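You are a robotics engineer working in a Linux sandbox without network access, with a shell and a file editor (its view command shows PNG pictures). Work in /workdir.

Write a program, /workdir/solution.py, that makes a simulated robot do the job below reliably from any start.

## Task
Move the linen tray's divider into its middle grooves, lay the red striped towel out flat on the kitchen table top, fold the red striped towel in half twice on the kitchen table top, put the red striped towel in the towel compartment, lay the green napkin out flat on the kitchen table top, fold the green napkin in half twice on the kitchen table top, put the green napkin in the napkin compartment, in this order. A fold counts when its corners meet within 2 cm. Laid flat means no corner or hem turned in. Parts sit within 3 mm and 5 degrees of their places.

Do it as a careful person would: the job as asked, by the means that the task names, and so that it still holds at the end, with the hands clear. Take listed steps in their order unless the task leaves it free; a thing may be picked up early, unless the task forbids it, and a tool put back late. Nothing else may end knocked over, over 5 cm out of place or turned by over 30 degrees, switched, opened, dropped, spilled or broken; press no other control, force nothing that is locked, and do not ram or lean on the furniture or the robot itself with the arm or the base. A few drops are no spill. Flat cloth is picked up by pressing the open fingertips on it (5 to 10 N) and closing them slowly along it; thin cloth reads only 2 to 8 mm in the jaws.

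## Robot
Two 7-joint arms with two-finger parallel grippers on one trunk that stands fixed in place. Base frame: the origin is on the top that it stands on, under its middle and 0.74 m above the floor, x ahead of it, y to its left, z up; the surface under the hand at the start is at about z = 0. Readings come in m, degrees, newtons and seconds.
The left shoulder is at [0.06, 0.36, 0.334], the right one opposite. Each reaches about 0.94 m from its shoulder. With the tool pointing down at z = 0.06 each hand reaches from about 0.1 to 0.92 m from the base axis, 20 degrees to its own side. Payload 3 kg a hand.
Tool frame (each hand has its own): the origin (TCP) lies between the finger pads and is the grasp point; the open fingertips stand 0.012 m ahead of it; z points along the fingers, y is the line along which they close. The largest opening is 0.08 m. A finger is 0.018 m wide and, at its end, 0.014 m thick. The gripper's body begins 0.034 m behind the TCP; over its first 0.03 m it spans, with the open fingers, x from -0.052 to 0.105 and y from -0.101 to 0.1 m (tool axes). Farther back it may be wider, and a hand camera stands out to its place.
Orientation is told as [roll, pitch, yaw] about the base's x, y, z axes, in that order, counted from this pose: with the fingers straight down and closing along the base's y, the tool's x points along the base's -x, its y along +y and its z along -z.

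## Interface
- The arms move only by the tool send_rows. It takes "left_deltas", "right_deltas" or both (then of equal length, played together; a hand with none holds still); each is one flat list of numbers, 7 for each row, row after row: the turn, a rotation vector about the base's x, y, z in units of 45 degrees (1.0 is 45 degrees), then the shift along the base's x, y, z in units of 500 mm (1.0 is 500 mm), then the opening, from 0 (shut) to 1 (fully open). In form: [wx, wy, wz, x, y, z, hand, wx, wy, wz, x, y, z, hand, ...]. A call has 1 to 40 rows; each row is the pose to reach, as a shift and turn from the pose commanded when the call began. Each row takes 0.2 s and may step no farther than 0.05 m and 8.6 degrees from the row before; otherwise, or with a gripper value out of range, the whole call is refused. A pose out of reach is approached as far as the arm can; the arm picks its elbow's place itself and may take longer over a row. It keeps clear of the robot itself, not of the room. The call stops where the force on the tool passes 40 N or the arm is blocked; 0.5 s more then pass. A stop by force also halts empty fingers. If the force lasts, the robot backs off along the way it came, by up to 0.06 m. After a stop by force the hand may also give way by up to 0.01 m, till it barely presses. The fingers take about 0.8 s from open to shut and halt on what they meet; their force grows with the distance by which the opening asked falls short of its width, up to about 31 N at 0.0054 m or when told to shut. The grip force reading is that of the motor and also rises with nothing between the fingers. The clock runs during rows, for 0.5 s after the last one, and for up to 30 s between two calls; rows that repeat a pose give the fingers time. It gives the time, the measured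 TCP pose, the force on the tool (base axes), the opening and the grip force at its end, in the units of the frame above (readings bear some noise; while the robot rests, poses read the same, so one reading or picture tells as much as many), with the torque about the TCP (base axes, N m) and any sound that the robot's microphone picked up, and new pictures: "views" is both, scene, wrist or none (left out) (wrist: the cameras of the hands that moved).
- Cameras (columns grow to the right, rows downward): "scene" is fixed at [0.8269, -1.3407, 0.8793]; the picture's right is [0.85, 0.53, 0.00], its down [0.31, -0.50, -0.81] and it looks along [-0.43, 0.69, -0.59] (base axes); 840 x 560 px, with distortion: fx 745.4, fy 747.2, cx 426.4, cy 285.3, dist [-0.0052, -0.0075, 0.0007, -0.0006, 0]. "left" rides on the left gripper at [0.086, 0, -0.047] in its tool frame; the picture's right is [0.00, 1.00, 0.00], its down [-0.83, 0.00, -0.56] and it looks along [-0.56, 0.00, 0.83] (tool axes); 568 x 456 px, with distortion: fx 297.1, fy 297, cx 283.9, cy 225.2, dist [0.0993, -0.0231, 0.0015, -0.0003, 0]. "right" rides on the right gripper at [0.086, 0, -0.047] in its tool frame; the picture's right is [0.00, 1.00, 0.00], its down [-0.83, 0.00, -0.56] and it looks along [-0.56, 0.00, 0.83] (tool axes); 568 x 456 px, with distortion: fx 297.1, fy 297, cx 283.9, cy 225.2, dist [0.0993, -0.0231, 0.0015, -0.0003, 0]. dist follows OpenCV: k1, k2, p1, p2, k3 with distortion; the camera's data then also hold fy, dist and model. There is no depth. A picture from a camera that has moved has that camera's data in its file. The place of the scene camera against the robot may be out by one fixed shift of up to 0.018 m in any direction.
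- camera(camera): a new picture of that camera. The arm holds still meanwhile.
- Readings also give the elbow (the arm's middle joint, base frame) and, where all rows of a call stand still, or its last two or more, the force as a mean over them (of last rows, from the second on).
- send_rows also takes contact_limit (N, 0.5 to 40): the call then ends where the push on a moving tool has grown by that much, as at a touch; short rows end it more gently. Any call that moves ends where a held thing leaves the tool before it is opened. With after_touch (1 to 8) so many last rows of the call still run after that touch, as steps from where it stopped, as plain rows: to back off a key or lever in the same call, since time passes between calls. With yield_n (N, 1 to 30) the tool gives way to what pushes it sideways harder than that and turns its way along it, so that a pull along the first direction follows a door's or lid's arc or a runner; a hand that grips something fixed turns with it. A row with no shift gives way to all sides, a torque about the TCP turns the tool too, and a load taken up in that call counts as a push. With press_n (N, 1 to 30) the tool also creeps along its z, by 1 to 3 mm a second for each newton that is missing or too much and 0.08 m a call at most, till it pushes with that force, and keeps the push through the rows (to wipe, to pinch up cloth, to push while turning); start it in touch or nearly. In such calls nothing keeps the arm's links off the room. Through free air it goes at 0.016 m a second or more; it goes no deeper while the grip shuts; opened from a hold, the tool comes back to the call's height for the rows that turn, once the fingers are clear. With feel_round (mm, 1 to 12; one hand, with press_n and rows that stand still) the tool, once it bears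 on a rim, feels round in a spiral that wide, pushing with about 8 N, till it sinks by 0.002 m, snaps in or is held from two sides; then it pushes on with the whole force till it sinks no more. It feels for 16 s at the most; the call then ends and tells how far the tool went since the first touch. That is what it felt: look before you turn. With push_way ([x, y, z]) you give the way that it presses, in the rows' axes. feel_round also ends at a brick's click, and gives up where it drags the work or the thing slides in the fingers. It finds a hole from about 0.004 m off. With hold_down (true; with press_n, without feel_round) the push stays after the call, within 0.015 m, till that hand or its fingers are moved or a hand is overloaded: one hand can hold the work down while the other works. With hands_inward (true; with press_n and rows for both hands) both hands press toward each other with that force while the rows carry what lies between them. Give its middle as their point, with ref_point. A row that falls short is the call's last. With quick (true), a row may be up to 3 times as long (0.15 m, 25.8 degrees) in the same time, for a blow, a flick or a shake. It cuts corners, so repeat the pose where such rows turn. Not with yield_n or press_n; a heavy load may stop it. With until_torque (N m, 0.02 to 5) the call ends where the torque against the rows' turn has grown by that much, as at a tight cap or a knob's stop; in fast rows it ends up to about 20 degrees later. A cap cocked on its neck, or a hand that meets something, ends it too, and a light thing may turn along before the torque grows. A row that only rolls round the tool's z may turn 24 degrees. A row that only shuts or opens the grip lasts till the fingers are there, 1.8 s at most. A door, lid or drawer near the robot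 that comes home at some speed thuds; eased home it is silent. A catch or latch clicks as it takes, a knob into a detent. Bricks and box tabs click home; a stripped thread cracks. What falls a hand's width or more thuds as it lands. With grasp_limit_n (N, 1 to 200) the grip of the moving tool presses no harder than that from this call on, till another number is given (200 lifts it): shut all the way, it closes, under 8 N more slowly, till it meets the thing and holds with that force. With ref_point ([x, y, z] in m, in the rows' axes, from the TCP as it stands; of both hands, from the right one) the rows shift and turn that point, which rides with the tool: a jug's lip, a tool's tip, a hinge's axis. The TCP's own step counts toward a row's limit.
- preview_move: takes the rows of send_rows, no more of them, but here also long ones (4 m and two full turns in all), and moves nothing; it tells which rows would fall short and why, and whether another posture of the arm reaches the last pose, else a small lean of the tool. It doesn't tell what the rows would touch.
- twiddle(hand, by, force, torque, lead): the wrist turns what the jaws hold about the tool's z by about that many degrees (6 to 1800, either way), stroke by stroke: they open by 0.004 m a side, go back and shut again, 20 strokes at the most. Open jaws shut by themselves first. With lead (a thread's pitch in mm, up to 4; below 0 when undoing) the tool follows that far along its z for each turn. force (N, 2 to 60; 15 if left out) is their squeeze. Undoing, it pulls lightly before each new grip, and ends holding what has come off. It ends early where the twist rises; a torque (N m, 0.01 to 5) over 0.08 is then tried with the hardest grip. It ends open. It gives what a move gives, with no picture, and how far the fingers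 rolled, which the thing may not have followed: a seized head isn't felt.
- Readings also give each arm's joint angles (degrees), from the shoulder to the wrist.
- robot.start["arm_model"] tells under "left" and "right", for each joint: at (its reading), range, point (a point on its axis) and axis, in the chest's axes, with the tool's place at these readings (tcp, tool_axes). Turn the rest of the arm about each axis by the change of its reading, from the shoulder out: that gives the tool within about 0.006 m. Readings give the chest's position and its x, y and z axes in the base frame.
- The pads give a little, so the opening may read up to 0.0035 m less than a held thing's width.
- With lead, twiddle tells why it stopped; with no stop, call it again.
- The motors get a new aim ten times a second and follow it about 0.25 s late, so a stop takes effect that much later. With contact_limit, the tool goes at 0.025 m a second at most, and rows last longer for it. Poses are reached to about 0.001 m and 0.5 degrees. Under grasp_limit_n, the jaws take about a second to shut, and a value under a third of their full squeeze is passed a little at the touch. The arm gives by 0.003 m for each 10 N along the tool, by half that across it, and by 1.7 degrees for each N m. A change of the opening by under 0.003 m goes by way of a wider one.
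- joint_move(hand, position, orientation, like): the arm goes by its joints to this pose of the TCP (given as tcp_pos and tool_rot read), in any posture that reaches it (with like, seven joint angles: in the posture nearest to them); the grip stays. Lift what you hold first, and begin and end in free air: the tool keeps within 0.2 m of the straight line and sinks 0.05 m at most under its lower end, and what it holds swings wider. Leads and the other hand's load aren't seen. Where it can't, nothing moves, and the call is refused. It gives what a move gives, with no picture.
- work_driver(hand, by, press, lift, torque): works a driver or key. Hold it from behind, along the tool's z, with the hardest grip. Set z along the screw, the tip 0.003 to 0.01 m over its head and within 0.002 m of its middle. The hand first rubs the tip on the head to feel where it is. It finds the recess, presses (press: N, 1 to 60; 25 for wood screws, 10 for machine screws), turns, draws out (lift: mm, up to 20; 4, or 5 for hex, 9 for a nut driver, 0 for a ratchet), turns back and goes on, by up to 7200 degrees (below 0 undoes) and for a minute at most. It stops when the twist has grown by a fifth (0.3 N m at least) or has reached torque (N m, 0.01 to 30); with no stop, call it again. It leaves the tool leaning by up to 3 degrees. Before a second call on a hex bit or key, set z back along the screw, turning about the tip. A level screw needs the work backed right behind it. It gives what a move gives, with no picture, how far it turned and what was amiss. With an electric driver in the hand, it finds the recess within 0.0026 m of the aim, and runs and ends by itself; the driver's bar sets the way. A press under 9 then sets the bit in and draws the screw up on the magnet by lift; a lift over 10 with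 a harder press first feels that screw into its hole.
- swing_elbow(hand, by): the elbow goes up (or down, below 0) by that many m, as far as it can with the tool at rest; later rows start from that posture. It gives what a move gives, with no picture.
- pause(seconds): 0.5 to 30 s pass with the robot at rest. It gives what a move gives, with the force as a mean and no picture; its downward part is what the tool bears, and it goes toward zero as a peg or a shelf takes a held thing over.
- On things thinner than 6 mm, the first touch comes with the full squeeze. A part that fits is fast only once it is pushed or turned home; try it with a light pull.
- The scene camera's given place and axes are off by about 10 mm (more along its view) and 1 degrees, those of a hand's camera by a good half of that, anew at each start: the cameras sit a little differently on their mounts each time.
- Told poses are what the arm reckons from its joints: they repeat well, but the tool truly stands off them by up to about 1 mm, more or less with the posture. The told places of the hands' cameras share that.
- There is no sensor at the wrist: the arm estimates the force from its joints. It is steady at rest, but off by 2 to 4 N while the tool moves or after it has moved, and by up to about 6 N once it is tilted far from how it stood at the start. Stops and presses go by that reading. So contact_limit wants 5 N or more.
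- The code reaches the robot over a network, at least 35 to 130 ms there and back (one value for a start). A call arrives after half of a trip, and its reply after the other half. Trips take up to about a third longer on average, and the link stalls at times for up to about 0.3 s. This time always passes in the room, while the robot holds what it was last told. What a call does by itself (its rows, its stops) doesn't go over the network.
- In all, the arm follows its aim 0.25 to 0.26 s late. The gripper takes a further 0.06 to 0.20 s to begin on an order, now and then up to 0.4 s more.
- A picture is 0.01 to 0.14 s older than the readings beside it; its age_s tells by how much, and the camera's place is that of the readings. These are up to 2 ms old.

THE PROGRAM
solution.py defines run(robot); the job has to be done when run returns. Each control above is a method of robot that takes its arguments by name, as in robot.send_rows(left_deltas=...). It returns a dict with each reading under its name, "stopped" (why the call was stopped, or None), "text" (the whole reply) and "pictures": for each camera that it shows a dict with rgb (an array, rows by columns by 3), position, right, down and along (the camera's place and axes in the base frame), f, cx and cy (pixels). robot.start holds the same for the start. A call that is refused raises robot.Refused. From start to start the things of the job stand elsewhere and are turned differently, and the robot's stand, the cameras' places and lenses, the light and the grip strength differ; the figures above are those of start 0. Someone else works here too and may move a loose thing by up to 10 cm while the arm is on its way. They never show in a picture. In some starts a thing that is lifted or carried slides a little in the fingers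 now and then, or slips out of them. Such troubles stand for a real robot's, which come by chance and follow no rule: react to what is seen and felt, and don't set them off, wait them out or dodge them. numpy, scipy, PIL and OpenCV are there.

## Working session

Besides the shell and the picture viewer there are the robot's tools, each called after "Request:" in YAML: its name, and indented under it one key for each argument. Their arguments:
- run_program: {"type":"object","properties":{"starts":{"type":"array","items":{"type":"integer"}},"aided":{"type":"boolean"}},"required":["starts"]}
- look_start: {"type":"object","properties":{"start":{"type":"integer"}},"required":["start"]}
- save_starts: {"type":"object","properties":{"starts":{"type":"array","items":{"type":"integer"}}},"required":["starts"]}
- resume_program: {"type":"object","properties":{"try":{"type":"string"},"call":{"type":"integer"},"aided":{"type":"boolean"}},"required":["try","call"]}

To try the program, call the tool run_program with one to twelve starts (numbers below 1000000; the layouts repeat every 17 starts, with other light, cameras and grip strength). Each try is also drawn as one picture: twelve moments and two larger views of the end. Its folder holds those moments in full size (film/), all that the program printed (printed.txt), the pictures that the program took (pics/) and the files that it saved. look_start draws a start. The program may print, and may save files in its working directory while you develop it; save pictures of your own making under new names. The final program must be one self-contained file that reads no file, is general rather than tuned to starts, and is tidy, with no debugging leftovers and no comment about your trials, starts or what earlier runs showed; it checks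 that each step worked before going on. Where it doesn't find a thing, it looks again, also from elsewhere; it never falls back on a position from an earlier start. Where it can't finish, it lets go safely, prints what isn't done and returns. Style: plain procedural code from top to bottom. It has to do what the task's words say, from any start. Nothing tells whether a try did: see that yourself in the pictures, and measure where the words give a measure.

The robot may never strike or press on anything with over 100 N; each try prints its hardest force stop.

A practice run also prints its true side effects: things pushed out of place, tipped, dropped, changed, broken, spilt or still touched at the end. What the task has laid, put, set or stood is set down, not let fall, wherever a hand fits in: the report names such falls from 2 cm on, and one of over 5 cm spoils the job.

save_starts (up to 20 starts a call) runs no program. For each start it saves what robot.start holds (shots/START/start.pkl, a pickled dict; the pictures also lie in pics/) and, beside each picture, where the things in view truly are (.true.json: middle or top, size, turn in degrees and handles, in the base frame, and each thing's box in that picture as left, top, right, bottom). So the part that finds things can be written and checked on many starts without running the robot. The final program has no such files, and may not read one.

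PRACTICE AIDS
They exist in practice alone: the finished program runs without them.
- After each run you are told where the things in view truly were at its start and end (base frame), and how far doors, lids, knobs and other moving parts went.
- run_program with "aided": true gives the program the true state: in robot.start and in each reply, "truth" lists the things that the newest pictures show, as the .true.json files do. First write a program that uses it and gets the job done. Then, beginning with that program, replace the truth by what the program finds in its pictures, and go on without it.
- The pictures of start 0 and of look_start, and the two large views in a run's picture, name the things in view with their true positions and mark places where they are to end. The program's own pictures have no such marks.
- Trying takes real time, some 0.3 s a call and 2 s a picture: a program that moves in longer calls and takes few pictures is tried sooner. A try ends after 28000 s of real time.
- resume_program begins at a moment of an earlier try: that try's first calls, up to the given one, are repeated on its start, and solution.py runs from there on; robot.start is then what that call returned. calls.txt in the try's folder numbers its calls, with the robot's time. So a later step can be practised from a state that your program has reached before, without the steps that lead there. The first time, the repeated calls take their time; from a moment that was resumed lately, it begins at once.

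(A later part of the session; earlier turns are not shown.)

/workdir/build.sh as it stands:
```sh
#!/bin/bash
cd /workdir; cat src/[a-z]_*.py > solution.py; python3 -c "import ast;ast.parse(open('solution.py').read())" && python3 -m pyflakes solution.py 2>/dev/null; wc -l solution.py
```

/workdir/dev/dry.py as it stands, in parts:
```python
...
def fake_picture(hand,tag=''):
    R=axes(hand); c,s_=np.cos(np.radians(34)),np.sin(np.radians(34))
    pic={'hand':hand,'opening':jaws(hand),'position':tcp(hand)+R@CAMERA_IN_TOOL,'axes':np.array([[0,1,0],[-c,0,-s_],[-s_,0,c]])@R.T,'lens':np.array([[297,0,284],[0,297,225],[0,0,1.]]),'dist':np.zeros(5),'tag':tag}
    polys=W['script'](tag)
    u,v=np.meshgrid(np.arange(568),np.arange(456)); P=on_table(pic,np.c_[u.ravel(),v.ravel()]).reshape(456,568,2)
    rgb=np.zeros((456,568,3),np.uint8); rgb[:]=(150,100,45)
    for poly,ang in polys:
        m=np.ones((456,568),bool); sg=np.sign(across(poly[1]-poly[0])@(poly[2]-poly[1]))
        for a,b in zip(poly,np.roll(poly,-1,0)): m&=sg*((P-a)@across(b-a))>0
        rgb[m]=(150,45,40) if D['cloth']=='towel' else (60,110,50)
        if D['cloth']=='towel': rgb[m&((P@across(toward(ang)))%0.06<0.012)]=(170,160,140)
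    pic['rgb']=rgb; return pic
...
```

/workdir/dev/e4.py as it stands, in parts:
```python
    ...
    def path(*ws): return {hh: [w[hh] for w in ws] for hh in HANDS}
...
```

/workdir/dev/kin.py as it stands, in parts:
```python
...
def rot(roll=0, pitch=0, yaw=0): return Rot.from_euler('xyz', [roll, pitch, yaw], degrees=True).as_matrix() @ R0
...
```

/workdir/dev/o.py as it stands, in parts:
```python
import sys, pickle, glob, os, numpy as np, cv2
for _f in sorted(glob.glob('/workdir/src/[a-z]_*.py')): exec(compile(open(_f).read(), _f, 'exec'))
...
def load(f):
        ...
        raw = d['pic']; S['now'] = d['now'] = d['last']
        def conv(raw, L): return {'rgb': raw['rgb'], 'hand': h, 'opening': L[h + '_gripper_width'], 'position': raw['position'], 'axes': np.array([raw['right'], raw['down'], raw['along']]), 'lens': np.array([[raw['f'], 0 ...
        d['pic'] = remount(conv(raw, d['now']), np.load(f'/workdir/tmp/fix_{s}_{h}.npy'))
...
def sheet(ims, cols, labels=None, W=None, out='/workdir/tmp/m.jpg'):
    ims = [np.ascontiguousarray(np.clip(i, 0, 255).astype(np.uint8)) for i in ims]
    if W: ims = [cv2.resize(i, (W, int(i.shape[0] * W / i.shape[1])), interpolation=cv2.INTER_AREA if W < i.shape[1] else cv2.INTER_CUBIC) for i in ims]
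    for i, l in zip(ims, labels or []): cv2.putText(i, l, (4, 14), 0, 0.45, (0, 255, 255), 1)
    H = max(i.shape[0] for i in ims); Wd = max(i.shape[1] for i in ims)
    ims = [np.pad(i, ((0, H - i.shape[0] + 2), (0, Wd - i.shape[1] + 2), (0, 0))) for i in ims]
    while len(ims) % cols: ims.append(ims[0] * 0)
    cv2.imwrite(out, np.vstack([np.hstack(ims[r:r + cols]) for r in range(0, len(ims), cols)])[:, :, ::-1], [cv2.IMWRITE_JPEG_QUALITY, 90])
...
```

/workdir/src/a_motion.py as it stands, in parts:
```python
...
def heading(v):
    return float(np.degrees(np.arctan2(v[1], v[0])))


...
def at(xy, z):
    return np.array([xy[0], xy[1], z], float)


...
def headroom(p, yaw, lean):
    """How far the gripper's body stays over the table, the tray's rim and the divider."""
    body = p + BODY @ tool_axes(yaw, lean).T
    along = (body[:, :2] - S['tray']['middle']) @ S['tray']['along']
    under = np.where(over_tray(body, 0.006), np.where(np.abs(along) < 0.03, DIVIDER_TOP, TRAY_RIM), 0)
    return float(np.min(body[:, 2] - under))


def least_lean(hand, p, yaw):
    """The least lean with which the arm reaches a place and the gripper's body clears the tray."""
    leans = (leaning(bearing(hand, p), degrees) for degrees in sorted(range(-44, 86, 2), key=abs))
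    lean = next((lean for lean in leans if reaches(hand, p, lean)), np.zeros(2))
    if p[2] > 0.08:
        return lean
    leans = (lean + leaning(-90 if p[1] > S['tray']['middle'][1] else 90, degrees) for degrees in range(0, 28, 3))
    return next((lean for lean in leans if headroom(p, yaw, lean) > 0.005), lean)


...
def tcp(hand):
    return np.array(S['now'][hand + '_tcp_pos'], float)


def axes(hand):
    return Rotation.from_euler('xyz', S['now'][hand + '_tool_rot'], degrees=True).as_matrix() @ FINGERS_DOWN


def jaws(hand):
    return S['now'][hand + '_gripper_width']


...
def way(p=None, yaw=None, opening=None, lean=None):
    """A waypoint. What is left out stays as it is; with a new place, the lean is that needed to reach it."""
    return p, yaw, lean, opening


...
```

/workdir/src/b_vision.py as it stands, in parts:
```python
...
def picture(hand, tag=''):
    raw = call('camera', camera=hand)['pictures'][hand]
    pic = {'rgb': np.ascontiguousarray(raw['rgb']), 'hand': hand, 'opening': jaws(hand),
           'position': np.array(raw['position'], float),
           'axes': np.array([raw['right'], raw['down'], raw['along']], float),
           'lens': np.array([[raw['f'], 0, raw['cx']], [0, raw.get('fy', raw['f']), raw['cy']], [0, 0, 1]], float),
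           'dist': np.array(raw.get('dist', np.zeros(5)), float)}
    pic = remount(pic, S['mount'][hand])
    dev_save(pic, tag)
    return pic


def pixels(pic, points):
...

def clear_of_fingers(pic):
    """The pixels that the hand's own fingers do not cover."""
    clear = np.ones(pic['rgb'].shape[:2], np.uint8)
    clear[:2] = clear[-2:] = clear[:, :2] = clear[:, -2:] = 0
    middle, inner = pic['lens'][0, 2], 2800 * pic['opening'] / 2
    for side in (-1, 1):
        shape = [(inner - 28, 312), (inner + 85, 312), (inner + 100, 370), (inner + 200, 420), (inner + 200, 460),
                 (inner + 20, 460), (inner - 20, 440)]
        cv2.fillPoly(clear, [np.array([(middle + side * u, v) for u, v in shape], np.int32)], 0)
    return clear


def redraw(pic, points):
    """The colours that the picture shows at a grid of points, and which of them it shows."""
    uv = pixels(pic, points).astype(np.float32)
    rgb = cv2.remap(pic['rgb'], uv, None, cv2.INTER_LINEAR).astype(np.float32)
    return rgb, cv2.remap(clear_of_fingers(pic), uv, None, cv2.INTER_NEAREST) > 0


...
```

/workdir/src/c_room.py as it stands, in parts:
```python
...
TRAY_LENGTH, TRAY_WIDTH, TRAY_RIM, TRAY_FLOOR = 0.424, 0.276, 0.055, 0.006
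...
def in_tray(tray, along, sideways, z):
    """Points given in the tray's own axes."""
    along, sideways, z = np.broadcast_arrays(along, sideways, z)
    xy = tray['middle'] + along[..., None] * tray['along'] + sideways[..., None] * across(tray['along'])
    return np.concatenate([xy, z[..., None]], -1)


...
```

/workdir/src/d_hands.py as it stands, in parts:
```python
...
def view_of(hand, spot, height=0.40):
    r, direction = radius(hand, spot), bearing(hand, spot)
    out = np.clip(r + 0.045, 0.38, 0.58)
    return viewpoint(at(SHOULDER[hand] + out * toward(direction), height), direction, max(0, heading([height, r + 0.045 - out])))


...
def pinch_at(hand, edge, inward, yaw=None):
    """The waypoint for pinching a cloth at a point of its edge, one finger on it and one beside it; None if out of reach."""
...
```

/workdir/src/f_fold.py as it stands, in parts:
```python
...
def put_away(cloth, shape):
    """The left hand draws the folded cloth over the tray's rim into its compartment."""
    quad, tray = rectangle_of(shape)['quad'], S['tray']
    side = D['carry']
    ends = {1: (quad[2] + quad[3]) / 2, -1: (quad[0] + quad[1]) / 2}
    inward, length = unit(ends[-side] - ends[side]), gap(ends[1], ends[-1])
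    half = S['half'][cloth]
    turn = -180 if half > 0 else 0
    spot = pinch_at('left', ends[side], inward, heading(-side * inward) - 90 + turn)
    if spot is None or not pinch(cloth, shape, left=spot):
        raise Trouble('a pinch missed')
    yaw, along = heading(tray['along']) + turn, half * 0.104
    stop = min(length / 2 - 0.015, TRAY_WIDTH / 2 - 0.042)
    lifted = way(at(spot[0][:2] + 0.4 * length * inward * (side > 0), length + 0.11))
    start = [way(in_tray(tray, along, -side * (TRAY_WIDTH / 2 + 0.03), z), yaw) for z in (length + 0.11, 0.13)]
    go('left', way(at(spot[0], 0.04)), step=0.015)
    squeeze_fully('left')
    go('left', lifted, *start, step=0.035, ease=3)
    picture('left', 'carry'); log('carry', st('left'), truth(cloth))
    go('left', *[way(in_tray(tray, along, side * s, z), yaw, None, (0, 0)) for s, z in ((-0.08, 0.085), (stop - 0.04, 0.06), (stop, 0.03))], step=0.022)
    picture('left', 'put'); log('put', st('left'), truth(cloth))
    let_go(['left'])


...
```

```bash
cd /workdir; python3 - <<'E'
def sub(f,a,b,n=1):
    s=open(f).read(); assert a in s,(f,a); open(f,'w').write(s.replace(a,b) if n==0 else s.replace(a,b,n))
sub('src/a_motion.py','np.abs(along) < 0.03, DIV','np.abs(along) < 0.055, DIV')
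sub('src/a_motion.py','for degrees in range(0, 28, 3))\n    return next((lean for lean in leans if headroom(p, yaw, lean) > 0.005), lean)','for degrees in range(0, 33, 2))\n    return max(leans, key=lambda lean: min(headroom(p, yaw, lean), 0.005))')
b='src/b_vision.py'
s=open(b).read()
i=s.index('def clear_of_fingers'); j=s.index('def redraw')
s=s[:i]+'''def clear_of_fingers(pic):
    """The pixels that the hand's own fingers do not cover."""
    clear = np.ones(pic['rgb'].shape[:2], np.uint8)
    clear[:2] = clear[-2:] = clear[:, :2] = clear[:, -2:] = 0
    origin, turn = pic['tool']
    for side in (-1, 1):
        finger = np.array([(x, side * (pic['opening'] / 2 + y), z) for x in (-0.012, 0.012)
                           for y, z in ((-0.004, 0.015), (0.017, 0.015), (-0.003, -0.024), (0.027, -0.02))])
        uv = pixels(pic, origin + finger @ turn.T)
        cv2.fillConvexPoly(clear, cv2.convexHull(uv[uv[:, 1] > 0].astype(np.int32)), 0)
    return clear


'''+s[j:]
s=s.replace("'opening': jaws(hand),\n","'opening': jaws(hand), 'tool': (tcp(hand), axes(hand)),\n")
open(b,'w').write(s)
sub('dev/o.py',"'opening': L[h + '_gripper_width'],","'opening': L[h + '_gripper_width'], 'tool': (np.array(L[h + '_tcp_pos']), kin.rot(*L[h + '_tool_rot'])),")
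sub('dev/o.py',"import sys, pickle,","import kin, sys, pickle,")
sub('dev/dry.py',"'opening':jaws(hand),","'opening':jaws(hand),'tool':(tcp(hand),R),")
E
cat > tmp/t.py <<'E'
import sys; sys.path.insert(0,'dev')
from o import *
ims=[]
for s in range(12):
    d=load(f'runs/005_start{s}/'+['s007_right_tray.pkl','s001_left_cal.pkl','s009_right_div1.pkl'][s%3])
    im=d['pic']['rgb'].copy(); c=cv2.findContours(1-clear_of_fingers(d['pic']),cv2.RETR_LIST,cv2.CHAIN_APPROX_NONE)[0]; cv2.drawContours(im,c,-1,(0,255,255),1)
    ims.append(im[290:])
sheet(ims,3)
E
python3 tmp/t.py; (python3 dev/dry.py towel short > tmp/d1.txt 2>&1 &  python3 dev/dry.py napkin  > tmp/d2.txt 2>&1; wait); cut -c1-200 tmp/d1.txt | grep -v "still there"; echo; cut -c1-200 tmp/d2.txt | grep -v LOG
```

```text
   LOG 29.200000000000003 RECT [[0.201, -0.75], [0.35, -0.75], [0.35, -0.621], [0.201, -0.621]] [0.001, 0.001, 0.001, 0.001] 0.001 0.129 0.149 0.019
   LOG 29.200000000000003 hems []
   LOG 29.200000000000003 edge spot 0.203 [0.34, -0.74, 0.014] 45.104 [[0.0, 0.0, 0.0], [0.0, 0.0, 0.0], [0.0, 0.0, 0.0], [0.0, 0.0, 0.0]]
   LOG 76.60000000000001 edge spot 0.732 [0.44, 0.233, 0.014] 180.092 [[0.0, 0.0, 0.0], [0.0, 0.0, 0.0], [0.0, 0.0, 0.0], [0.0, 0.0, 0.0]]
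   LOG 107.79999999999998 hems [(np.float64(2.6), [0.24, 0.15], [0.59, 0.38]), (np.float64(6.7), [0.53, 0.23], [0.41, 0.63]), (np.float64(8.3), [0.53, 0.23], [0.41, 0.63])]
   LOG 145.19999999999993 RECT [[0.286, 0.102], [0.584, 0.102], [0.584, 0.52], [0.286, 0.52]] [0.001, 0.002, 0.001, 0.002] 0.001 0.418 0.298 0.125
   LOG 145.19999999999993 hems [(np.float64(0.6), [0.29, 0.1], [0.29, 0.52]), (np.float64(8.6), [0.29, 0.1], [0.29, 0.52])]
   LOG 181.19999999999993 RECT [[0.286, 0.102], [0.584, 0.102], [0.584, 0.52], [0.286, 0.52]] [0.001, 0.002, 0.001, 0.002] 0.001 0.418 0.298 0.125
   LOG 181.19999999999993 hems [(np.float64(0.6), [0.29, 0.1], [0.29, 0.52]), (np.float64(8.6), [0.29, 0.1], [0.29, 0.52])]
   LOG 212.39999999999995 Traceback (most recent call last):
  File "/workdir/src/f_fold.py", line 116, in run
    do_cloth(D['cloth'])
    ~~~~~~~~^^^^^^^^^^^^
  File "/workdir/src/f_fold.py", line 88, in do_cloth
    shape = lay_out(cloth)
  File "/workdir/src/e_spread.py", line 283, in lay_out
    raise Trouble(f'the {cloth} could not be laid flat')
o.Trouble: the towel could not be laid flat

rows 730 clock 212.39999999999995 calls 110

['put_away'] 29 {'l': ([0.25, -0.26, 0.13], [73, 32, 1, 104, -1, 44, 74])}   GAP (np.float64(0.006), 'cam', 'sh')
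['put_away'] 13 {'l': ([0.25, -0.04, 0.03], [65, 22, 0, 147, 1, 11, 64])}   GAP (np.float64(0.04), 'wr', 'sh')
rows 652 clock 187.79999999999995 calls 95
```

View /workdir/tmp/m.jpg

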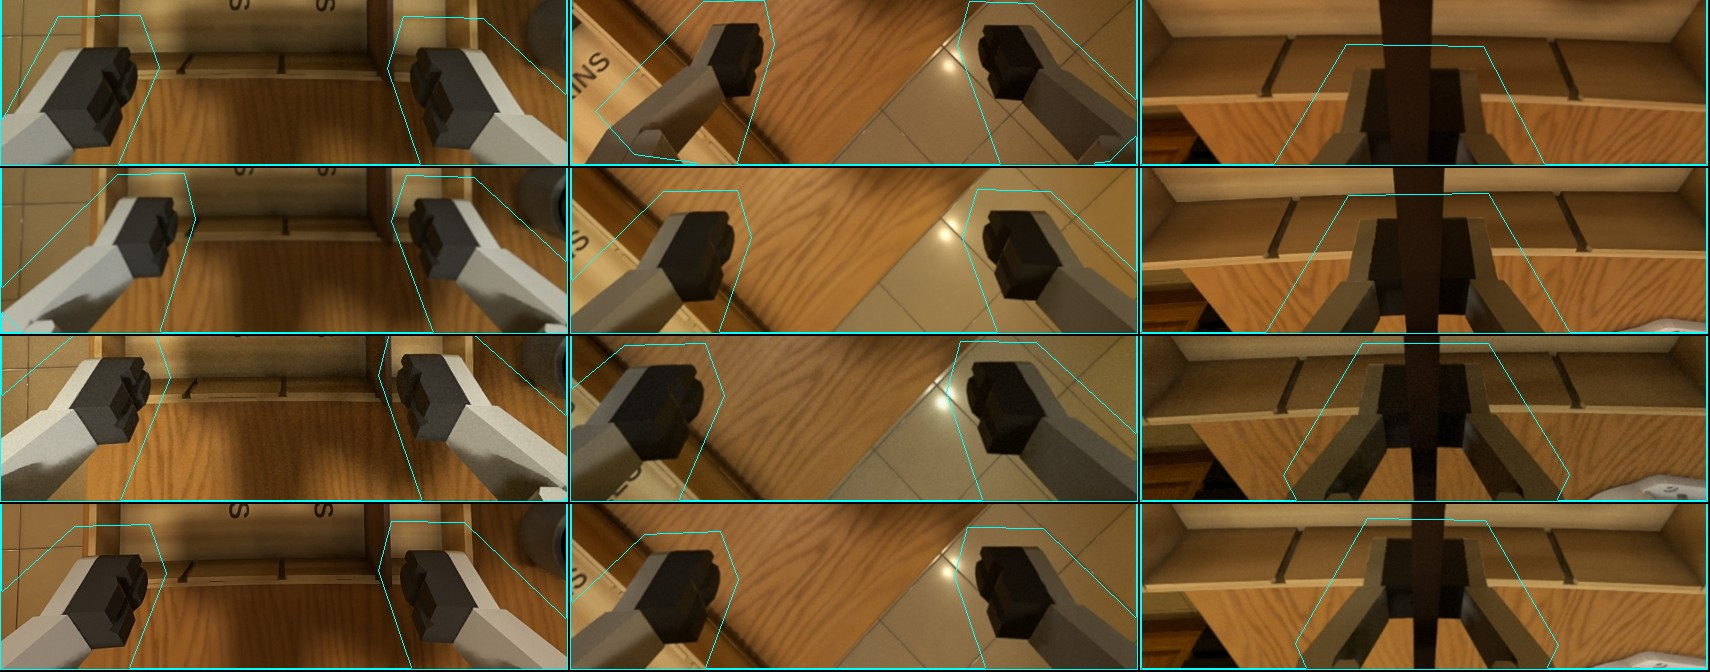

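```bash
cd /workdir; python3 - <<'E'
def sub(f,a,b,n=1):
    s=open(f).read(); assert a in s,(f,a); open(f,'w').write(s.replace(a,b) if n==0 else s.replace(a,b,n))
sub('src/b_vision.py','for x in (-0.012, 0.012)','for x in (-0.01, 0.01)')
sub('src/b_vision.py','((-0.004, 0.015), (0.017, 0.015), (-0.003, -0.024), (0.027, -0.02))','((-0.002, 0.0125), (0.014, 0.0125), (-0.001, -0.016), (0.012, -0.033), (0.023, -0.02), (0.027, -0.027))')
sub('src/d_hands.py','r + 0.045','r + 0.06',0)
f='src/f_fold.py'
sub(f,"spot = pinch_at('left', ends[side], inward, heading(-side * inward) - 90 + turn)","spot = pinch_at('left', ends[side], inward, heading(inward) - 90 + turn)")
sub(f,"    start = [way(in_tray(tray, along, -side * (TRAY_WIDTH / 2 + 0.03), z), yaw) for z in (length + 0.11, 0.13)]\n","    start = [way(in_tray(tray, along, TRAY_WIDTH / 2 + 0.03, length + 0.05), yaw)]\n")
sub(f,"lifted = way(at(spot[0][:2] + 0.4 * length * inward * (side > 0), length + 0.11))","lifted = way(at(spot[0][:2] + 0.5 * length * inward, length + 0.05))")
sub(f,"[way(in_tray(tray, along, side * s, z), yaw, None, (0, 0)) for s, z in ((-0.08, 0.085), (stop - 0.04, 0.06), (stop, 0.03))]","[way(in_tray(tray, along, s, z)) for s, z in ((0.08, 0.095), (0.04 - stop, 0.06), (-stop, 0.03))]")
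E
(python3 dev/dry.py towel short > tmp/d1.txt 2>&1 &  python3 dev/dry.py napkin  > tmp/d2.txt 2>&1; wait); cut -c1-200 tmp/d1.txt | grep -v "still there"; echo; cut -c1-200 tmp/d2.txt | grep -v LOG
```

```text
   LOG 29.200000000000003 RECT [[0.201, -0.75], [0.35, -0.75], [0.35, -0.621], [0.201, -0.621]] [0.001, 0.001, 0.001, 0.001] 0.001 0.129 0.149 0.02
   LOG 29.200000000000003 hems []
   LOG 29.200000000000003 edge spot 0.115 [0.211, -0.74, 0.014] -45.062 [[0.0, 0.0, 0.0], [0.0, 0.0, 0.0], [0.0, 0.0, 0.0], [0.0, 0.0, 0.0]]
   LOG 75.2 edge spot 0.732 [0.44, 0.233, 0.014] 180.092 [[0.0, 0.0, 0.0], [0.0, 0.0, 0.0], [0.0, 0.0, 0.0], [0.0, 0.0, 0.0]]
   LOG 106.39999999999998 hems [(np.float64(2.6), [0.24, 0.15], [0.59, 0.38]), (np.float64(6.7), [0.53, 0.23], [0.41, 0.63]), (np.float64(8.3), [0.53, 0.23], [0.41, 0.63])]
   LOG 143.79999999999993 RECT [[0.286, 0.102], [0.584, 0.102], [0.584, 0.52], [0.286, 0.52]] [0.001, 0.002, 0.001, 0.001] 0.001 0.418 0.298 0.125
   LOG 160.59999999999994 shift right [array([0.28613539, 0.10201362])] [array([ 0.001, -0.001])] [[0.0, 0.0, 0.0], [0.0, 0.0, 0.0], [0.0, 0.0, 0.0], [0.0, 0.0, 0.0]]
   LOG 160.59999999999994 shift left [array([0.2861659 , 0.51995313])] [array([0.001, 0.001])] [[0.0, 0.0, 0.0], [0.0, 0.0, 0.0], [0.0, 0.0, 0.0], [0.0, 0.0, 0.0]]
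   LOG 170.5999999999999 RECT [[0.286, 0.102], [0.435, 0.102], [0.435, 0.52], [0.286, 0.52]] [0.001, 0.001, 0.001, 0.001] 0.001 0.418 0.149 0.063
   LOG 183.7999999999999 shift left [array([0.28608005, 0.16188352]), array([0.43501713, 0.16211853])] [] [[0.0, 0.0, 0.0], [0.0, 0.0, 0.0], [0.0, 0.0, 0.0], [0.0, 0.0, 0.0]]
   LOG 196.3999999999999 RECT [[0.286, 0.171], [0.435, 0.171], [0.435, 0.379], [0.286, 0.38]] [0.002, 0.001, 0.001, 0.002] 0.001 0.209 0.149 0.031
rows 768 clock 222.99999999999986 calls 115

rows 674 clock 192.19999999999996 calls 95
```

```bash
cd /workdir; ./build.sh
```

```text
1372 solution.py
```

Request:
run_program:
  starts: [0,1,2,3,4,5,6,7,8,9,10,11]
  aided: true

```text
start 0: the program ran to its end; ended at 106 s after 75 calls; force stops 0; side effects: linen divider is still touched; picture: runs/006_start0/film.png
truly, at the start (base frame, m): tray divider middle [0.243, -0.097, 0.045], turned 90.0 degrees; red striped towel middle [0.242, -0.696, 0.016], its own corners [[0.243, -0.768, 0.003], [0.321, -0.677, 0.001], [0.282, -0.594, 0.01], [0.106, -0.653, 0.002]], 27% lying open; towel compartment top [0.457, -0.097, 0.006], turned 90.0 degrees; green napkin middle [0.517, -0.743, 0.021], its own corners [[0.494, -0.744, 0.001], [0.532, -0.615, 0.001], [0.465, -0.693, 0.001], [0.52, -0.891, 0.002]], 24% lying open; napkin compartment top [0.249, -0.097, 0.006], turned 90.0 degrees; linen tray middle [0.353, -0.097, 0.028], turned 90.0 degrees
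truly, at the end (base frame, m): tray divider middle [0.349, -0.092, 0.07], turned 90.0 degrees; red striped towel middle [0.242, -0.696, 0.016], its own corners [[0.243, -0.768, 0.003], [0.321, -0.677, 0.001], [0.282, -0.594, 0.01], [0.106, -0.653, 0.002]], 27% lying open; kitchen table top top [0.198, -0.182, 0.0], turned 90.0 degrees; towel compartment top [0.457, -0.097, 0.006], turned 90.0 degrees; green napkin middle [0.517, -0.743, 0.021], its own corners [[0.494, -0.744, 0.001], [0.532, -0.615, 0.001], [0.465, -0.693, 0.001], [0.52, -0.891, 0.002]], 24% lying open; napkin compartment top [0.249, -0.097, 0.006], turned 90.0 degrees; linen tray middle [0.353, -0.097, 0.028], turned 90.0 degrees

start 1: the program ran to its end; ended at 318 s after 181 calls; force stops 2, the hardest at 40 N; side effects: none; picture: runs/006_start1/film.png
truly, at the start (base frame, m): tray divider middle [0.243, -0.097, 0.045], turned 90.0 degrees; red striped towel middle [0.225, -0.643, 0.02], its own corners [[0.232, -0.697, 0.001], [0.302, -0.623, 0.001], [0.263, -0.549, 0.004], [0.102, -0.661, 0.001]], 26% lying open; towel compartment top [0.457, -0.097, 0.006], turned 90.0 degrees; green napkin middle [0.451, -0.733, 0.02], its own corners [[0.429, -0.718, 0.001], [0.467, -0.613, 0.001], [0.404, -0.693, 0.011], [0.468, -0.877, 0.001]], 18% lying open; napkin compartment top [0.249, -0.097, 0.006], turned 90.0 degrees; linen tray middle [0.353, -0.097, 0.028], turned 90.0 degrees
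truly, at the end (base frame, m): tray divider middle [0.353, -0.096, 0.045], turned 90.0 degrees; red striped towel middle [0.225, -0.643, 0.02], its own corners [[0.232, -0.697, 0.001], [0.302, -0.623, 0.001], [0.263, -0.549, 0.004], [0.102, -0.661, 0.001]], 26% lying open; kitchen table top top [0.198, -0.182, 0.0], turned 90.0 degrees; towel compartment top [0.457, -0.097, 0.006], turned 90.0 degrees; green napkin middle [0.337, 0.277, 0.006], its own corners [[0.267, 0.188, 0.014], [0.275, 0.179, 0.009], [0.238, 0.376, 0.001], [0.334, 0.26, 0.009]], 30% lying open; napkin compartment top [0.249, -0.097, 0.006], turned 90.0 degrees; linen tray middle [0.353, -0.097, 0.028], turned 90.0 degrees

start 2: the program ran to its end; ended at 134 s after 90 calls; force stops 1, the hardest at 40 N; side effects: none; picture: runs/006_start2/film.png
truly, at the start (base frame, m): tray divider middle [0.243, -0.097, 0.045], turned 90.0 degrees; red striped towel middle [0.224, -0.733, 0.021], its own corners [[0.272, -0.824, 0.003], [0.265, -0.71, 0.002], [0.262, -0.61, 0.001], [0.102, -0.802, 0.001]], 27% lying open; kitchen table top top [0.198, -0.182, 0.0], turned 90.0 degrees; towel compartment top [0.457, -0.097, 0.006], turned 90.0 degrees; green napkin middle [0.517, -0.711, 0.022], its own corners [[0.496, -0.722, 0.003], [0.533, -0.599, 0.001], [0.48, -0.676, 0.001], [0.491, -0.859, 0.002]], 24% lying open; napkin compartment top [0.249, -0.097, 0.006], turned 90.0 degrees; linen tray middle [0.353, -0.097, 0.028], turned 90.0 degrees
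truly, at the end (base frame, m): tray divider middle [0.353, -0.097, 0.045], turned 90.0 degrees; red striped towel middle [0.439, 0.313, 0.014], its own corners [[0.418, 0.24, 0.036], [0.417, 0.334, 0.026], [0.5, 0.366, 0.001], [0.416, 0.381, 0.001]], 25% lying open; towel compartment top [0.457, -0.097, 0.006], turned 90.0 degrees; green napkin middle [0.517, -0.711, 0.022], its own corners [[0.496, -0.722, 0.003], [0.533, -0.599, 0.001], [0.48, -0.676, 0.001], [0.491, -0.859, 0.002]], 24% lying open; napkin compartment top [0.249, -0.097, 0.006], turned 90.0 degrees; linen tray middle [0.353, -0.097, 0.028], turned 90.0 degrees

start 3: the program ran to its end; ended at 192 s after 112 calls; force stops 0; side effects: green napkin is still touched; picture: runs/006_start3/film.png
truly, at the start (base frame, m): tray divider middle [0.243, -0.097, 0.045], turned 90.0 degrees; red striped towel middle [0.198, -0.708, 0.018], its own corners [[0.206, -0.763, 0.001], [0.273, -0.662, 0.001], [0.196, -0.601, 0.001], [0.033, -0.769, 0.002]], 30% lying open; towel compartment top [0.457, -0.097, 0.006], turned 90.0 degrees; green napkin middle [0.507, -0.746, 0.018], its own corners [[0.48, -0.727, 0.001], [0.501, -0.607, 0.001], [0.464, -0.699, 0.024], [0.555, -0.888, 0.003]], 21% lying open; napkin compartment top [0.249, -0.097, 0.006], turned 90.0 degrees; linen tray middle [0.353, -0.097, 0.028], turned 90.0 degrees
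truly, at the end (base frame, m): tray divider middle [0.354, -0.098, 0.045], turned 90.0 degrees; red striped towel middle [0.198, -0.708, 0.018], its own corners [[0.206, -0.763, 0.001], [0.273, -0.662, 0.001], [0.196, -0.601, 0.001], [0.033, -0.769, 0.002]], 30% lying open; towel compartment top [0.457, -0.097, 0.006], turned 90.0 degrees; green napkin middle [0.421, 0.32, 0.001], its own corners [[0.546, 0.141, 0.0], [0.296, 0.171, 0.001], [0.335, 0.493, 0.001], [0.598, 0.462, 0.001]], 88% lying open; napkin compartment top [0.249, -0.097, 0.006], turned 90.0 degrees; linen tray middle [0.353, -0.097, 0.028], turned 90.0 degrees

start 4: the program ran to its end; ended at 205 s after 126 calls; force stops 4, the hardest at 40 N; side effects: none; picture: runs/006_start4/film.png
truly, at the start (base frame, m): tray divider middle [0.243, -0.097, 0.045], turned 90.0 degrees; red striped towel middle [0.161, -0.679, 0.021], its own corners [[0.186, -0.796, 0.011], [0.218, -0.662, 0.001], [0.224, -0.55, 0.001], [0.007, -0.657, 0.001]], 27% lying open; towel compartment top [0.457, -0.097, 0.006], turned 90.0 degrees; green napkin middle [0.46, -0.648, 0.025], its own corners [[0.423, -0.663, 0.001], [0.419, -0.552, 0.001], [0.415, -0.633, 0.049], [0.516, -0.65, 0.001]], 17% lying open; napkin compartment top [0.249, -0.097, 0.006], turned 90.0 degrees; linen tray middle [0.353, -0.097, 0.028], turned 90.0 degrees
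truly, at the end (base frame, m): tray divider middle [0.352, -0.097, 0.045], turned 90.0 degrees; red striped towel middle [0.476, 0.334, 0.015], its own corners [[0.488, 0.323, 0.001], [0.52, 0.402, 0.001], [0.396, 0.325, 0.01], [0.402, 0.2, 0.025]], 31% lying open; kitchen table top top [0.198, -0.182, 0.0], turned 90.0 degrees; towel compartment top [0.457, -0.097, 0.006], turned 90.0 degrees; green napkin middle [0.461, -0.648, 0.025], its own corners [[0.423, -0.663, 0.001], [0.419, -0.552, 0.001], [0.418, -0.633, 0.049], [0.516, -0.65, 0.001]], 17% lying open; napkin compartment top [0.249, -0.097, 0.006], turned 90.0 degrees; linen tray middle [0.353, -0.097, 0.028], turned 90.0 degrees

start 5: the program ran to its end; ended at 25 s after 17 calls; force stops 0; side effects: none; picture: runs/006_start5/film.png
truly, at the start (base frame, m): tray divider middle [0.243, -0.097, 0.045], turned 90.0 degrees; red striped towel middle [0.226, -0.686, 0.02], its own corners [[0.218, -0.763, 0.001], [0.294, -0.673, 0.002], [0.276, -0.601, 0.001], [0.064, -0.698, 0.001]], 28% lying open; green napkin middle [0.497, -0.721, 0.023], its own corners [[0.471, -0.701, 0.001], [0.52, -0.604, 0.001], [0.446, -0.659, 0.001], [0.486, -0.852, 0.001]], 20% lying open; linen tray middle [0.353, -0.097, 0.028], turned 90.0 degrees
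truly, at the end (base frame, m): tray divider middle [0.243, -0.097, 0.045], turned 90.0 degrees; red striped towel middle [0.226, -0.686, 0.02], its own corners [[0.218, -0.763, 0.001], [0.294, -0.673, 0.002], [0.276, -0.601, 0.001], [0.064, -0.698, 0.001]], 28% lying open; kitchen table top top [0.198, -0.182, 0.0], turned 90.0 degrees; towel compartment top [0.457, -0.097, 0.006], turned 90.0 degrees; green napkin middle [0.497, -0.721, 0.023], its own corners [[0.471, -0.701, 0.001], [0.52, -0.604, 0.001], [0.446, -0.659, 0.001], [0.486, -0.852, 0.001]], 20% lying open; linen tray middle [0.353, -0.097, 0.028], turned 90.0 degrees

start 6: the program ran to its end; ended at 169 s after 97 calls; force stops 0; side effects: none; picture: runs/006_start6/film.png
truly, at the start (base frame, m): tray divider middle [0.243, -0.097, 0.045], turned 90.0 degrees; red striped towel middle [0.222, -0.716, 0.016], its own corners [[0.248, -0.799, 0.001], [0.307, -0.679, 0.001], [0.227, -0.609, 0.007], [0.049, -0.738, 0.003]], 30% lying open; towel compartment top [0.457, -0.097, 0.006], turned 90.0 degrees; green napkin middle [0.451, -0.733, 0.02], its own corners [[0.429, -0.718, 0.001], [0.467, -0.613, 0.001], [0.404, -0.693, 0.011], [0.468, -0.877, 0.001]], 18% lying open; napkin compartment top [0.249, -0.097, 0.006], turned 90.0 degrees; linen tray middle [0.353, -0.097, 0.028], turned 90.0 degrees
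truly, at the end (base frame, m): tray divider middle [0.353, -0.097, 0.045], turned 90.0 degrees; red striped towel middle [0.48, 0.329, 0.012], its own corners [[0.451, 0.3, 0.001], [0.508, 0.432, 0.001], [0.386, 0.277, 0.001], [0.383, 0.248, 0.014]], 33% lying open; towel compartment top [0.457, -0.097, 0.006], turned 90.0 degrees; green napkin middle [0.451, -0.733, 0.02], its own corners [[0.429, -0.718, 0.001], [0.467, -0.613, 0.001], [0.404, -0.693, 0.011], [0.468, -0.877, 0.001]], 18% lying open; napkin compartment top [0.249, -0.097, 0.006], turned 90.0 degrees; linen tray middle [0.353, -0.097, 0.028], turned 90.0 degrees

start 7: the program ran to its end; ended at 309 s after 177 calls; force stops 0; side effects: none; picture: runs/006_start7/film.png
truly, at the start (base frame, m): tray divider middle [0.243, -0.097, 0.045], turned 90.0 degrees; red striped towel middle [0.181, -0.701, 0.018], its own corners [[0.2, -0.785, 0.004], [0.24, -0.661, 0.001], [0.173, -0.59, 0.003], [0.014, -0.75, 0.001]], 30% lying open; towel compartment top [0.457, -0.097, 0.006], turned 90.0 degrees; green napkin middle [0.481, -0.708, 0.024], its own corners [[0.439, -0.716, 0.001], [0.438, -0.601, 0.001], [0.449, -0.694, 0.057], [0.508, -0.817, 0.001]], 17% lying open; napkin compartment top [0.249, -0.097, 0.006], turned 90.0 degrees; linen tray middle [0.353, -0.097, 0.028], turned 90.0 degrees
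truly, at the end (base frame, m): tray divider middle [0.352, -0.097, 0.045], turned 90.0 degrees; red striped towel middle [0.181, -0.701, 0.018], its own corners [[0.2, -0.785, 0.004], [0.24, -0.661, 0.001], [0.173, -0.59, 0.003], [0.014, -0.75, 0.001]], 30% lying open; towel compartment top [0.457, -0.097, 0.006], turned 90.0 degrees; green napkin middle [0.399, 0.324, 0.001], its own corners [[0.576, 0.177, 0.001], [0.254, 0.173, 0.004], [0.222, 0.471, 0.001], [0.534, 0.499, 0.006]], 95% lying open; napkin compartment top [0.249, -0.097, 0.006], turned 90.0 degrees; linen tray middle [0.353, -0.097, 0.028], turned 90.0 degrees

start 8: the program ran to its end; ended at 307 s after 171 calls; force stops 0; side effects: none; picture: runs/006_start8/film.png
truly, at the start (base frame, m): tray divider middle [0.243, -0.097, 0.045], turned 90.0 degrees; red striped towel middle [0.178, -0.674, 0.016], its own corners [[0.197, -0.75, 0.001], [0.277, -0.643, 0.001], [0.192, -0.558, 0.015], [0.015, -0.692, 0.001]], 32% lying open; towel compartment top [0.457, -0.097, 0.006], turned 90.0 degrees; green napkin middle [0.502, -0.695, 0.024], its own corners [[0.468, -0.682, 0.001], [0.519, -0.575, 0.001], [0.452, -0.665, 0.035], [0.508, -0.843, 0.001]], 19% lying open; napkin compartment top [0.249, -0.097, 0.006], turned 90.0 degrees; linen tray middle [0.353, -0.097, 0.028], turned 90.0 degrees
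truly, at the end (base frame, m): tray divider middle [0.354, -0.096, 0.045], turned 90.0 degrees; red striped towel middle [0.379, 0.401, -0.005], its own corners [[0.217, 0.185, 0.019], [0.502, 0.269, 0.001], [0.403, 0.562, -0.144], [0.555, 0.422, 0.001]], 54% lying open; kitchen table top top [0.198, -0.182, 0.0], turned 90.0 degrees; towel compartment top [0.457, -0.097, 0.006], turned 90.0 degrees; green napkin middle [0.502, -0.695, 0.024], its own corners [[0.468, -0.682, 0.001], [0.519, -0.575, 0.001], [0.452, -0.665, 0.035], [0.508, -0.843, 0.001]], 19% lying open; napkin compartment top [0.249, -0.097, 0.006], turned 90.0 degrees; linen tray middle [0.353, -0.097, 0.028], turned 90.0 degrees

start 9: the program ran to its end; ended at 221 s after 127 calls; force stops 0; side effects: none; picture: runs/006_start9/film.png
truly, at the start (base frame, m): tray divider middle [0.243, -0.097, 0.045], turned 90.0 degrees; red striped towel middle [0.22, -0.716, 0.021], its own corners [[0.228, -0.819, 0.008], [0.294, -0.709, 0.002], [0.269, -0.61, 0.006], [0.09, -0.738, 0.001]], 26% lying open; towel compartment top [0.457, -0.097, 0.006], turned 90.0 degrees; green napkin middle [0.486, -0.739, 0.02], its own corners [[0.449, -0.729, 0.001], [0.48, -0.606, 0.001], [0.431, -0.697, 0.022], [0.529, -0.884, 0.001]], 18% lying open; napkin compartment top [0.249, -0.097, 0.006], turned 90.0 degrees; linen tray middle [0.353, -0.097, 0.028], turned 90.0 degrees
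truly, at the end (base frame, m): tray divider middle [0.354, -0.097, 0.045], turned 90.0 degrees; red striped towel middle [0.22, -0.716, 0.021], its own corners [[0.228, -0.819, 0.008], [0.294, -0.709, 0.002], [0.269, -0.61, 0.006], [0.09, -0.738, 0.001]], 26% lying open; kitchen table top top [0.198, -0.182, 0.0], turned 90.0 degrees; towel compartment top [0.457, -0.097, 0.006], turned 90.0 degrees; green napkin middle [0.428, 0.336, 0.001], its own corners [[0.283, 0.174, 0.017], [0.587, 0.179, 0.001], [0.586, 0.501, 0.001], [0.278, 0.495, 0.016]], 97% lying open; napkin compartment top [0.249, -0.097, 0.006], turned 90.0 degrees; linen tray middle [0.353, -0.097, 0.028], turned 90.0 degrees

start 10: the program ran to its end; ended at 341 s after 212 calls; force stops 1, the hardest at 40 N; side effects: none; picture: runs/006_start10/film.png
truly, at the start (base frame, m): tray divider middle [0.243, -0.097, 0.045], turned 90.0 degrees; red striped towel middle [0.195, -0.642, 0.02], its own corners [[0.23, -0.735, 0.008], [0.247, -0.613, 0.001], [0.199, -0.528, 0.002], [0.029, -0.683, 0.002]], 30% lying open; towel compartment top [0.457, -0.097, 0.006], turned 90.0 degrees; green napkin middle [0.489, -0.682, 0.028], its own corners [[0.454, -0.665, 0.001], [0.514, -0.572, 0.001], [0.465, -0.617, 0.025], [0.543, -0.79, 0.006]], 17% lying open; napkin compartment top [0.249, -0.097, 0.006], turned 90.0 degrees; linen tray middle [0.353, -0.097, 0.028], turned 90.0 degrees
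truly, at the end (base frame, m): tray divider middle [0.353, -0.096, 0.045], turned 90.0 degrees; red striped towel middle [0.474, 0.263, 0.017], its own corners [[0.418, 0.426, 0.008], [0.573, 0.238, 0.001], [0.421, 0.305, 0.001], [0.394, 0.233, 0.001]], 24% lying open; kitchen table top top [0.198, -0.182, 0.0], turned 90.0 degrees; towel compartment top [0.456, -0.097, 0.006], turned 90.0 degrees; green napkin middle [0.489, -0.682, 0.028], its own corners [[0.454, -0.665, 0.001], [0.514, -0.572, 0.001], [0.465, -0.617, 0.025], [0.543, -0.79, 0.006]], 17% lying open; napkin compartment top [0.248, -0.097, 0.006], turned 90.0 degrees; linen tray middle [0.352, -0.097, 0.028], turned 90.0 degrees

start 11: the program ran to its end; ended at 23 s after 18 calls; force stops 0; side effects: none; picture: runs/006_start11/film.png
truly, at the start (base frame, m): tray divider middle [0.243, -0.097, 0.045], turned 90.0 degrees; red striped towel middle [0.253, -0.695, 0.019], its own corners [[0.273, -0.785, 0.011], [0.331, -0.656, 0.001], [0.264, -0.584, 0.001], [0.13, -0.721, 0.015]], 28% lying open; towel compartment top [0.457, -0.097, 0.006], turned 90.0 degrees; green napkin middle [0.451, -0.733, 0.02], its own corners [[0.429, -0.718, 0.001], [0.467, -0.613, 0.001], [0.404, -0.693, 0.011], [0.468, -0.877, 0.001]], 18% lying open; napkin compartment top [0.249, -0.097, 0.006], turned 90.0 degrees; linen tray middle [0.353, -0.097, 0.028], turned 90.0 degrees
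truly, at the end (base frame, m): tray divider middle [0.243, -0.098, 0.045], turned 90.0 degrees; red striped towel middle [0.253, -0.695, 0.019], its own corners [[0.273, -0.785, 0.011], [0.331, -0.656, 0.001], [0.264, -0.584, 0.001], [0.13, -0.721, 0.015]], 28% lying open; kitchen table top top [0.198, -0.182, 0.0], turned 90.0 degrees; towel compartment top [0.457, -0.097, 0.006], turned 90.0 degrees; green napkin middle [0.451, -0.733, 0.02], its own corners [[0.429, -0.718, 0.001], [0.467, -0.613, 0.001], [0.404, -0.693, 0.011], [0.468, -0.877, 0.001]], 18% lying open; napkin compartment top [0.249, -0.097, 0.006], turned 90.0 degrees; linen tray middle [0.353, -0.097, 0.028], turned 90.0 degrees
```

```bash
cd /workdir; for s in 0 5 11; do echo "=== $s"; cut -c1-230 runs/006_start$s/log.txt | grep -v '!! stopped in row .* changed by' | head -34 | tail -31; done; grep -c seat runs/006*/log.txt | xargs
```

```text
=== 0
[40s 16.0 c11] table {'front': np.float64(0.606), 'left': np.float64(0.535), 'right': np.float64(-0.897)} {'left': (31.372583786007482, 0.7072863578796387), 'right': (32.25342995360021, 0.6997123956680298)}
[45s 16.0 c12] tray 0.7278 0.0 [0.3541, -0.0957]
[45s 16.0 c12] groove -0.0003 0.7092
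[45s 16.0 c12] groove -0.0009 0.2576
[45s 16.0 c12] divider [-0.112, -0.092] 10.9326
[49s 18.8 c14] divider edge -0.1104 8.1745
[53s 21.5 c16] div grip L [0.244, -0.097, 0.068] [0, 0, -90] F[-1, -3, 3] w0.0058 g31 q[51, 21, 14, 138, -13, 21, -12]
[64s 26.1 c19] seat 0 0 L [0.353, -0.096, 0.111] [0, 0, -89] F[0, -2, 1] w0.0058 g31 q[44, 20, 12, 128, -8, 31, -26]
[72s 29.5 c21] seat 1 0 L [0.353, -0.096, 0.092] [0, 0, -89] F[0, -3, 0] w0.0058 g31 q[44, 22, 12, 128, -9, 29, -25]
[74s 30.6 c22] seat 1 0 L [0.353, -0.096, 0.091] [0, 0, -89] F[0, -3, 0] w0.0058 g32 q[44, 23, 12, 128, -9, 29, -25]
[76s 31.6 c23] seat 1 0 L [0.353, -0.096, 0.091] [0, 0, -89] F[0, -3, 0] w0.0058 g31 q[44, 23, 12, 128, -9, 29, -25]
[85s 35.3 c25] seat -1 0 L [0.351, -0.096, 0.091] [0, 0, -89] F[0, -3, 0] w0.0058 g30 q[43, 22, 12, 129, -10, 28, -25]
[88s 36.4 c26] seat -1 0 L [0.351, -0.096, 0.091] [0, 0, -89] F[0, -2, 0] w0.0058 g31 q[43, 22, 13, 129, -10, 28, -25]
[90s 37.5 c27] seat -1 0 L [0.351, -0.096, 0.091] [0, 0, -89] F[0, -2, 0] w0.0058 g31 q[43, 22, 13, 129, -10, 28, -25]
[98s 41.1 c29] seat 0 1 L [0.352, -0.095, 0.091] [0, 0, -89] F[1, -2, 0] w0.0058 g30 q[43, 22, 13, 129, -11, 28, -24]
[101s 42.2 c30] seat 0 1 L [0.352, -0.095, 0.091] [0, 0, -89] F[1, -1, 0] w0.0058 g31 q[43, 22, 13, 129, -11, 29, -24]
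[103s 43.2 c31] seat 0 1 L [0.352, -0.094, 0.091] [0, 0, -89] F[0, -1, 0] w0.0058 g31 q[43, 22, 13, 129, -11, 29, -24]
[111s 46.8 c33] seat 0 -1 L [0.352, -0.097, 0.091] [0, 0, -89] F[0, -2, 1] w0.0058 g31 q[42, 23, 13, 128, -10, 29, -24]
[114s 47.9 c34] seat 0 -1 L [0.353, -0.097, 0.091] [0, 0, -89] F[0, -2, 0] w0.0058 g31 q[42, 23, 13, 128, -10, 29, -24]
[116s 48.9 c35] seat 0 -1 L [0.353, -0.097, 0.091] [0, 0, -89] F[0, 0, 1] w0.0058 g31 q[42, 23, 14, 128, -10, 29, -24]
[124s 52.5 c37] seat 1 1 L [0.353, -0.095, 0.091] [0, 0, -90] F[0, -4, 0] w0.0058 g31 q[42, 23, 14, 128, -11, 29, -24]
[127s 53.6 c38] seat 1 1 L [0.353, -0.095, 0.091] [0, 0, -90] F[0, -4, 1] w0.0058 g31 q[42, 23, 14, 128, -11, 29, -24]
[129s 54.6 c39] seat 1 1 L [0.353, -0.095, 0.091] [0, 0, -90] F[0, -3, 2] w0.0058 g31 q[42, 23, 14, 128, -11, 29, -24]
[137s 58.1 c41] seat -1 -1 L [0.351, -0.097, 0.091] [0, 0, -90] F[1, -1, 1] w0.0058 g31 q[41, 23, 14, 128, -11, 29, -24]
[140s 59.2 c42] seat -1 -1 L [0.352, -0.097, 0.091] [0, 0, -90] F[1, -1, 1] w0.0058 g31 q[41, 23, 14, 128, -12, 29, -24]
[142s 60.3 c43] seat -1 -1 L [0.352, -0.097, 0.091] [0, 0, -90] F[0, -1, 1] w0.0058 g31 q[41, 23, 14, 128, -12, 29, -24]
[150s 63.8 c45] seat 1 -1 L [0.353, -0.097, 0.091] [0, 0, -90] F[0, -2, 2] w0.0058 g31 q[41, 23, 15, 128, -11, 29, -25]
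[152s 64.9 c46] seat 1 -1 L [0.353, -0.097, 0.091] [0, 0, -90] F[0, -1, 1] w0.0058 g31 q[40, 23, 15, 128, -11, 29, -25]
[154s 66.0 c47] seat 1 -1 L [0.353, -0.097, 0.091] [0, 0, -90] F[0, -1, 3] w0.0058 g31 q[40, 23, 15, 128, -11, 29, -25]
[162s 69.6 c49] seat -1 1 L [0.351, -0.094, 0.091] [0, 0, -90] F[0, -1, 0] w0.0058 g30 q[40, 23, 15, 129, -12, 29, -24]
[164s 70.7 c50] seat -1 1 L [0.351, -0.094, 0.091] [0, 0, -90] F[0, 0, 1] w0.0058 g31 q[40, 23, 15, 128, -12, 29, -24]
=== 5
[0s 0.0 c0] lane {'lane': 5, 'cloth': 'napkin', 'opening': 0.036, 'wipe': True, 'carry': -1}
[30s 11.3 c9] mount [-0.3397, 0.209, -0.0301] [-0.0015, -0.0015, 0.0101] [168, 227, 94] 0.1668
[32s 11.3 c9] mount [-0.0829, -0.1424, -0.5245] [0.0007, 0.0014, 0.0065] [210, 206, 107] 0.0769
[41s 17.0 c11] table {'front': np.float64(0.605), 'left': np.float64(0.533), 'right': np.float64(-0.899)} {'left': (29.41183569593138, 0.714442253112793), 'right': (29.259623588078338, 0.7173264622688293)}
[44s 17.0 c12] tray 0.6401 0.5 [0.3176, -0.0978]
[44s 17.0 c12] groove 0.0131 0.0107
[44s 17.0 c12] divider [-0.077, -0.071] 10.4306
[49s 20.0 c14] divider edge -0.0748 6.8895
[53s 22.8 c16] div grip L [0.243, -0.099, 0.067] [0, 0, -89] F[0, -1, 1] w0.0057 g43 q[46, 22, 19, 137, -18, 22, -7]
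[57s 24.8 c17]    !! stopped in row 4 (left hand): the held thing left the tool; the commanded pose is now the measured one [] L [0.242, -0.098, 0.125] [0, 0, -89] F[0, 0, 1] w0.0 g30 q[42, 13, 24, 138, -11, 29, -13]
[57s 24.8 c17] Traceback (most recent call last):
  File "solution.py", line 1337, in run
    set_divider()
    ~~~~~~~~~~~^^
  File "solution.py", line 818, in set_divider
    go('left', way(at(tcp('left'), 0.125), lean=(0, 0)), step=0.015)
    ~~^^^^^^^^^^^^^^^^^^^^^^^^^^^^^^^^^^^^^^^^^^^^^^^^^^^^^^^^^^^^^^
  File "solution.py", line 248, in go
    move(**{hand: points}, **options)
    ~~~~^^^^^^^^^^^^^^^^^^^^^^^^^^^^^
  File "solution.py", line 244, in move
    raise Trouble(why)
<run_path>.Trouble: stopped in row 4 (left hand): the held thing left the tool; the commanded pose is now the measured one

=== 11
[0s 0.0 c0] lane {'lane': 11, 'cloth': 'napkin', 'opening': 0.028, 'wipe': True, 'carry': -1}
[30s 10.8 c9] mount [-0.6023, 0.3994, -0.1949] [-0.0019, -0.0004, -0.0014] [164, 234, 113] 0.0726
[31s 10.8 c9] mount [0.0441, -0.364, 0.7052] [-0.0014, 0.0001, -0.0071] [211, 186, 119] 0.0872
[38s 15.6 c11] table {'front': np.float64(0.607), 'left': np.float64(0.535), 'right': np.float64(-0.9)} {'left': (30.521168326683654, 0.6995915174484253), 'right': (30.910653542831785, 0.6892619132995605)}
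[41s 15.6 c12] tray 0.7393 0.0 [0.3533, -0.0975]
[41s 15.6 c12] groove 0.0005 0.7069
[41s 15.6 c12] groove -0.0004 0.2756
[41s 15.6 c12] divider [-0.113, -0.097] 10.7961
[46s 18.5 c14] divider edge -0.1099 7.883
[50s 21.0 c16] div grip L [0.243, -0.098, 0.068] [0, 0, -89] F[-1, 0, 0] w0.0054 g40 q[52, 21, 14, 137, -13, 22, -11]
[55s 23.2 c18]    !! stopped in row 2 (left hand): the held thing left the tool; the commanded pose is now the measured one [] L [0.243, -0.098, 0.125] [0, 0, -89] F[0, -2, 1] w0.0 g28 q[49, 12, 18, 138, -8, 29, -15]
[55s 23.2 c18] Traceback (most recent call last):
  File "solution.py", line 1337, in run
    set_divider()
    ~~~~~~~~~~~^^
  File "solution.py", line 819, in set_divider
    seat_divider(tray, (exact - rough, 0.0))
    ~~~~~~~~~~~~^^^^^^^^^^^^^^^^^^^^^^^^^^^^
  File "solution.py", line 788, in seat_divider
    go('left', way(at(tcp('left'), 0.125), lean=(0, 0)), way(at(xy, 0.125), lean=(0, 0)), step=0.03)
    ~~^^^^^^^^^^^^^^^^^^^^^^^^^^^^^^^^^^^^^^^^^^^^^^^^^^^^^^^^^^^^^^^^^^^^^^^^^^^^^^^^^^^^^^^^^^^^^^
  File "solution.py", line 248, in go
    move(**{hand: points}, **options)
    ~~~~^^^^^^^^^^^^^^^^^^^^^^^^^^^^^
  File "solution.py", line 244, in move
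    raise Trouble(why)
<run_path>.Trouble: stopped in row 2 (left hand): the held thing left the tool; the commanded pose is now the measured one

runs/006_start0/log.txt:45 runs/006_start1/log.txt:1 runs/006_start10/log.txt:1 runs/006_start11/log.txt:2 runs/006_start2/log.txt:1 runs/006_start3/log.txt:1 runs/006_start4/log.txt:1 runs/006_start5/log.txt:0 runs/006_start6/log.txt:1 runs/006_start7/log.txt:1 runs/006_start8/log.txt:4 runs/006_start9/log.txt:1
```

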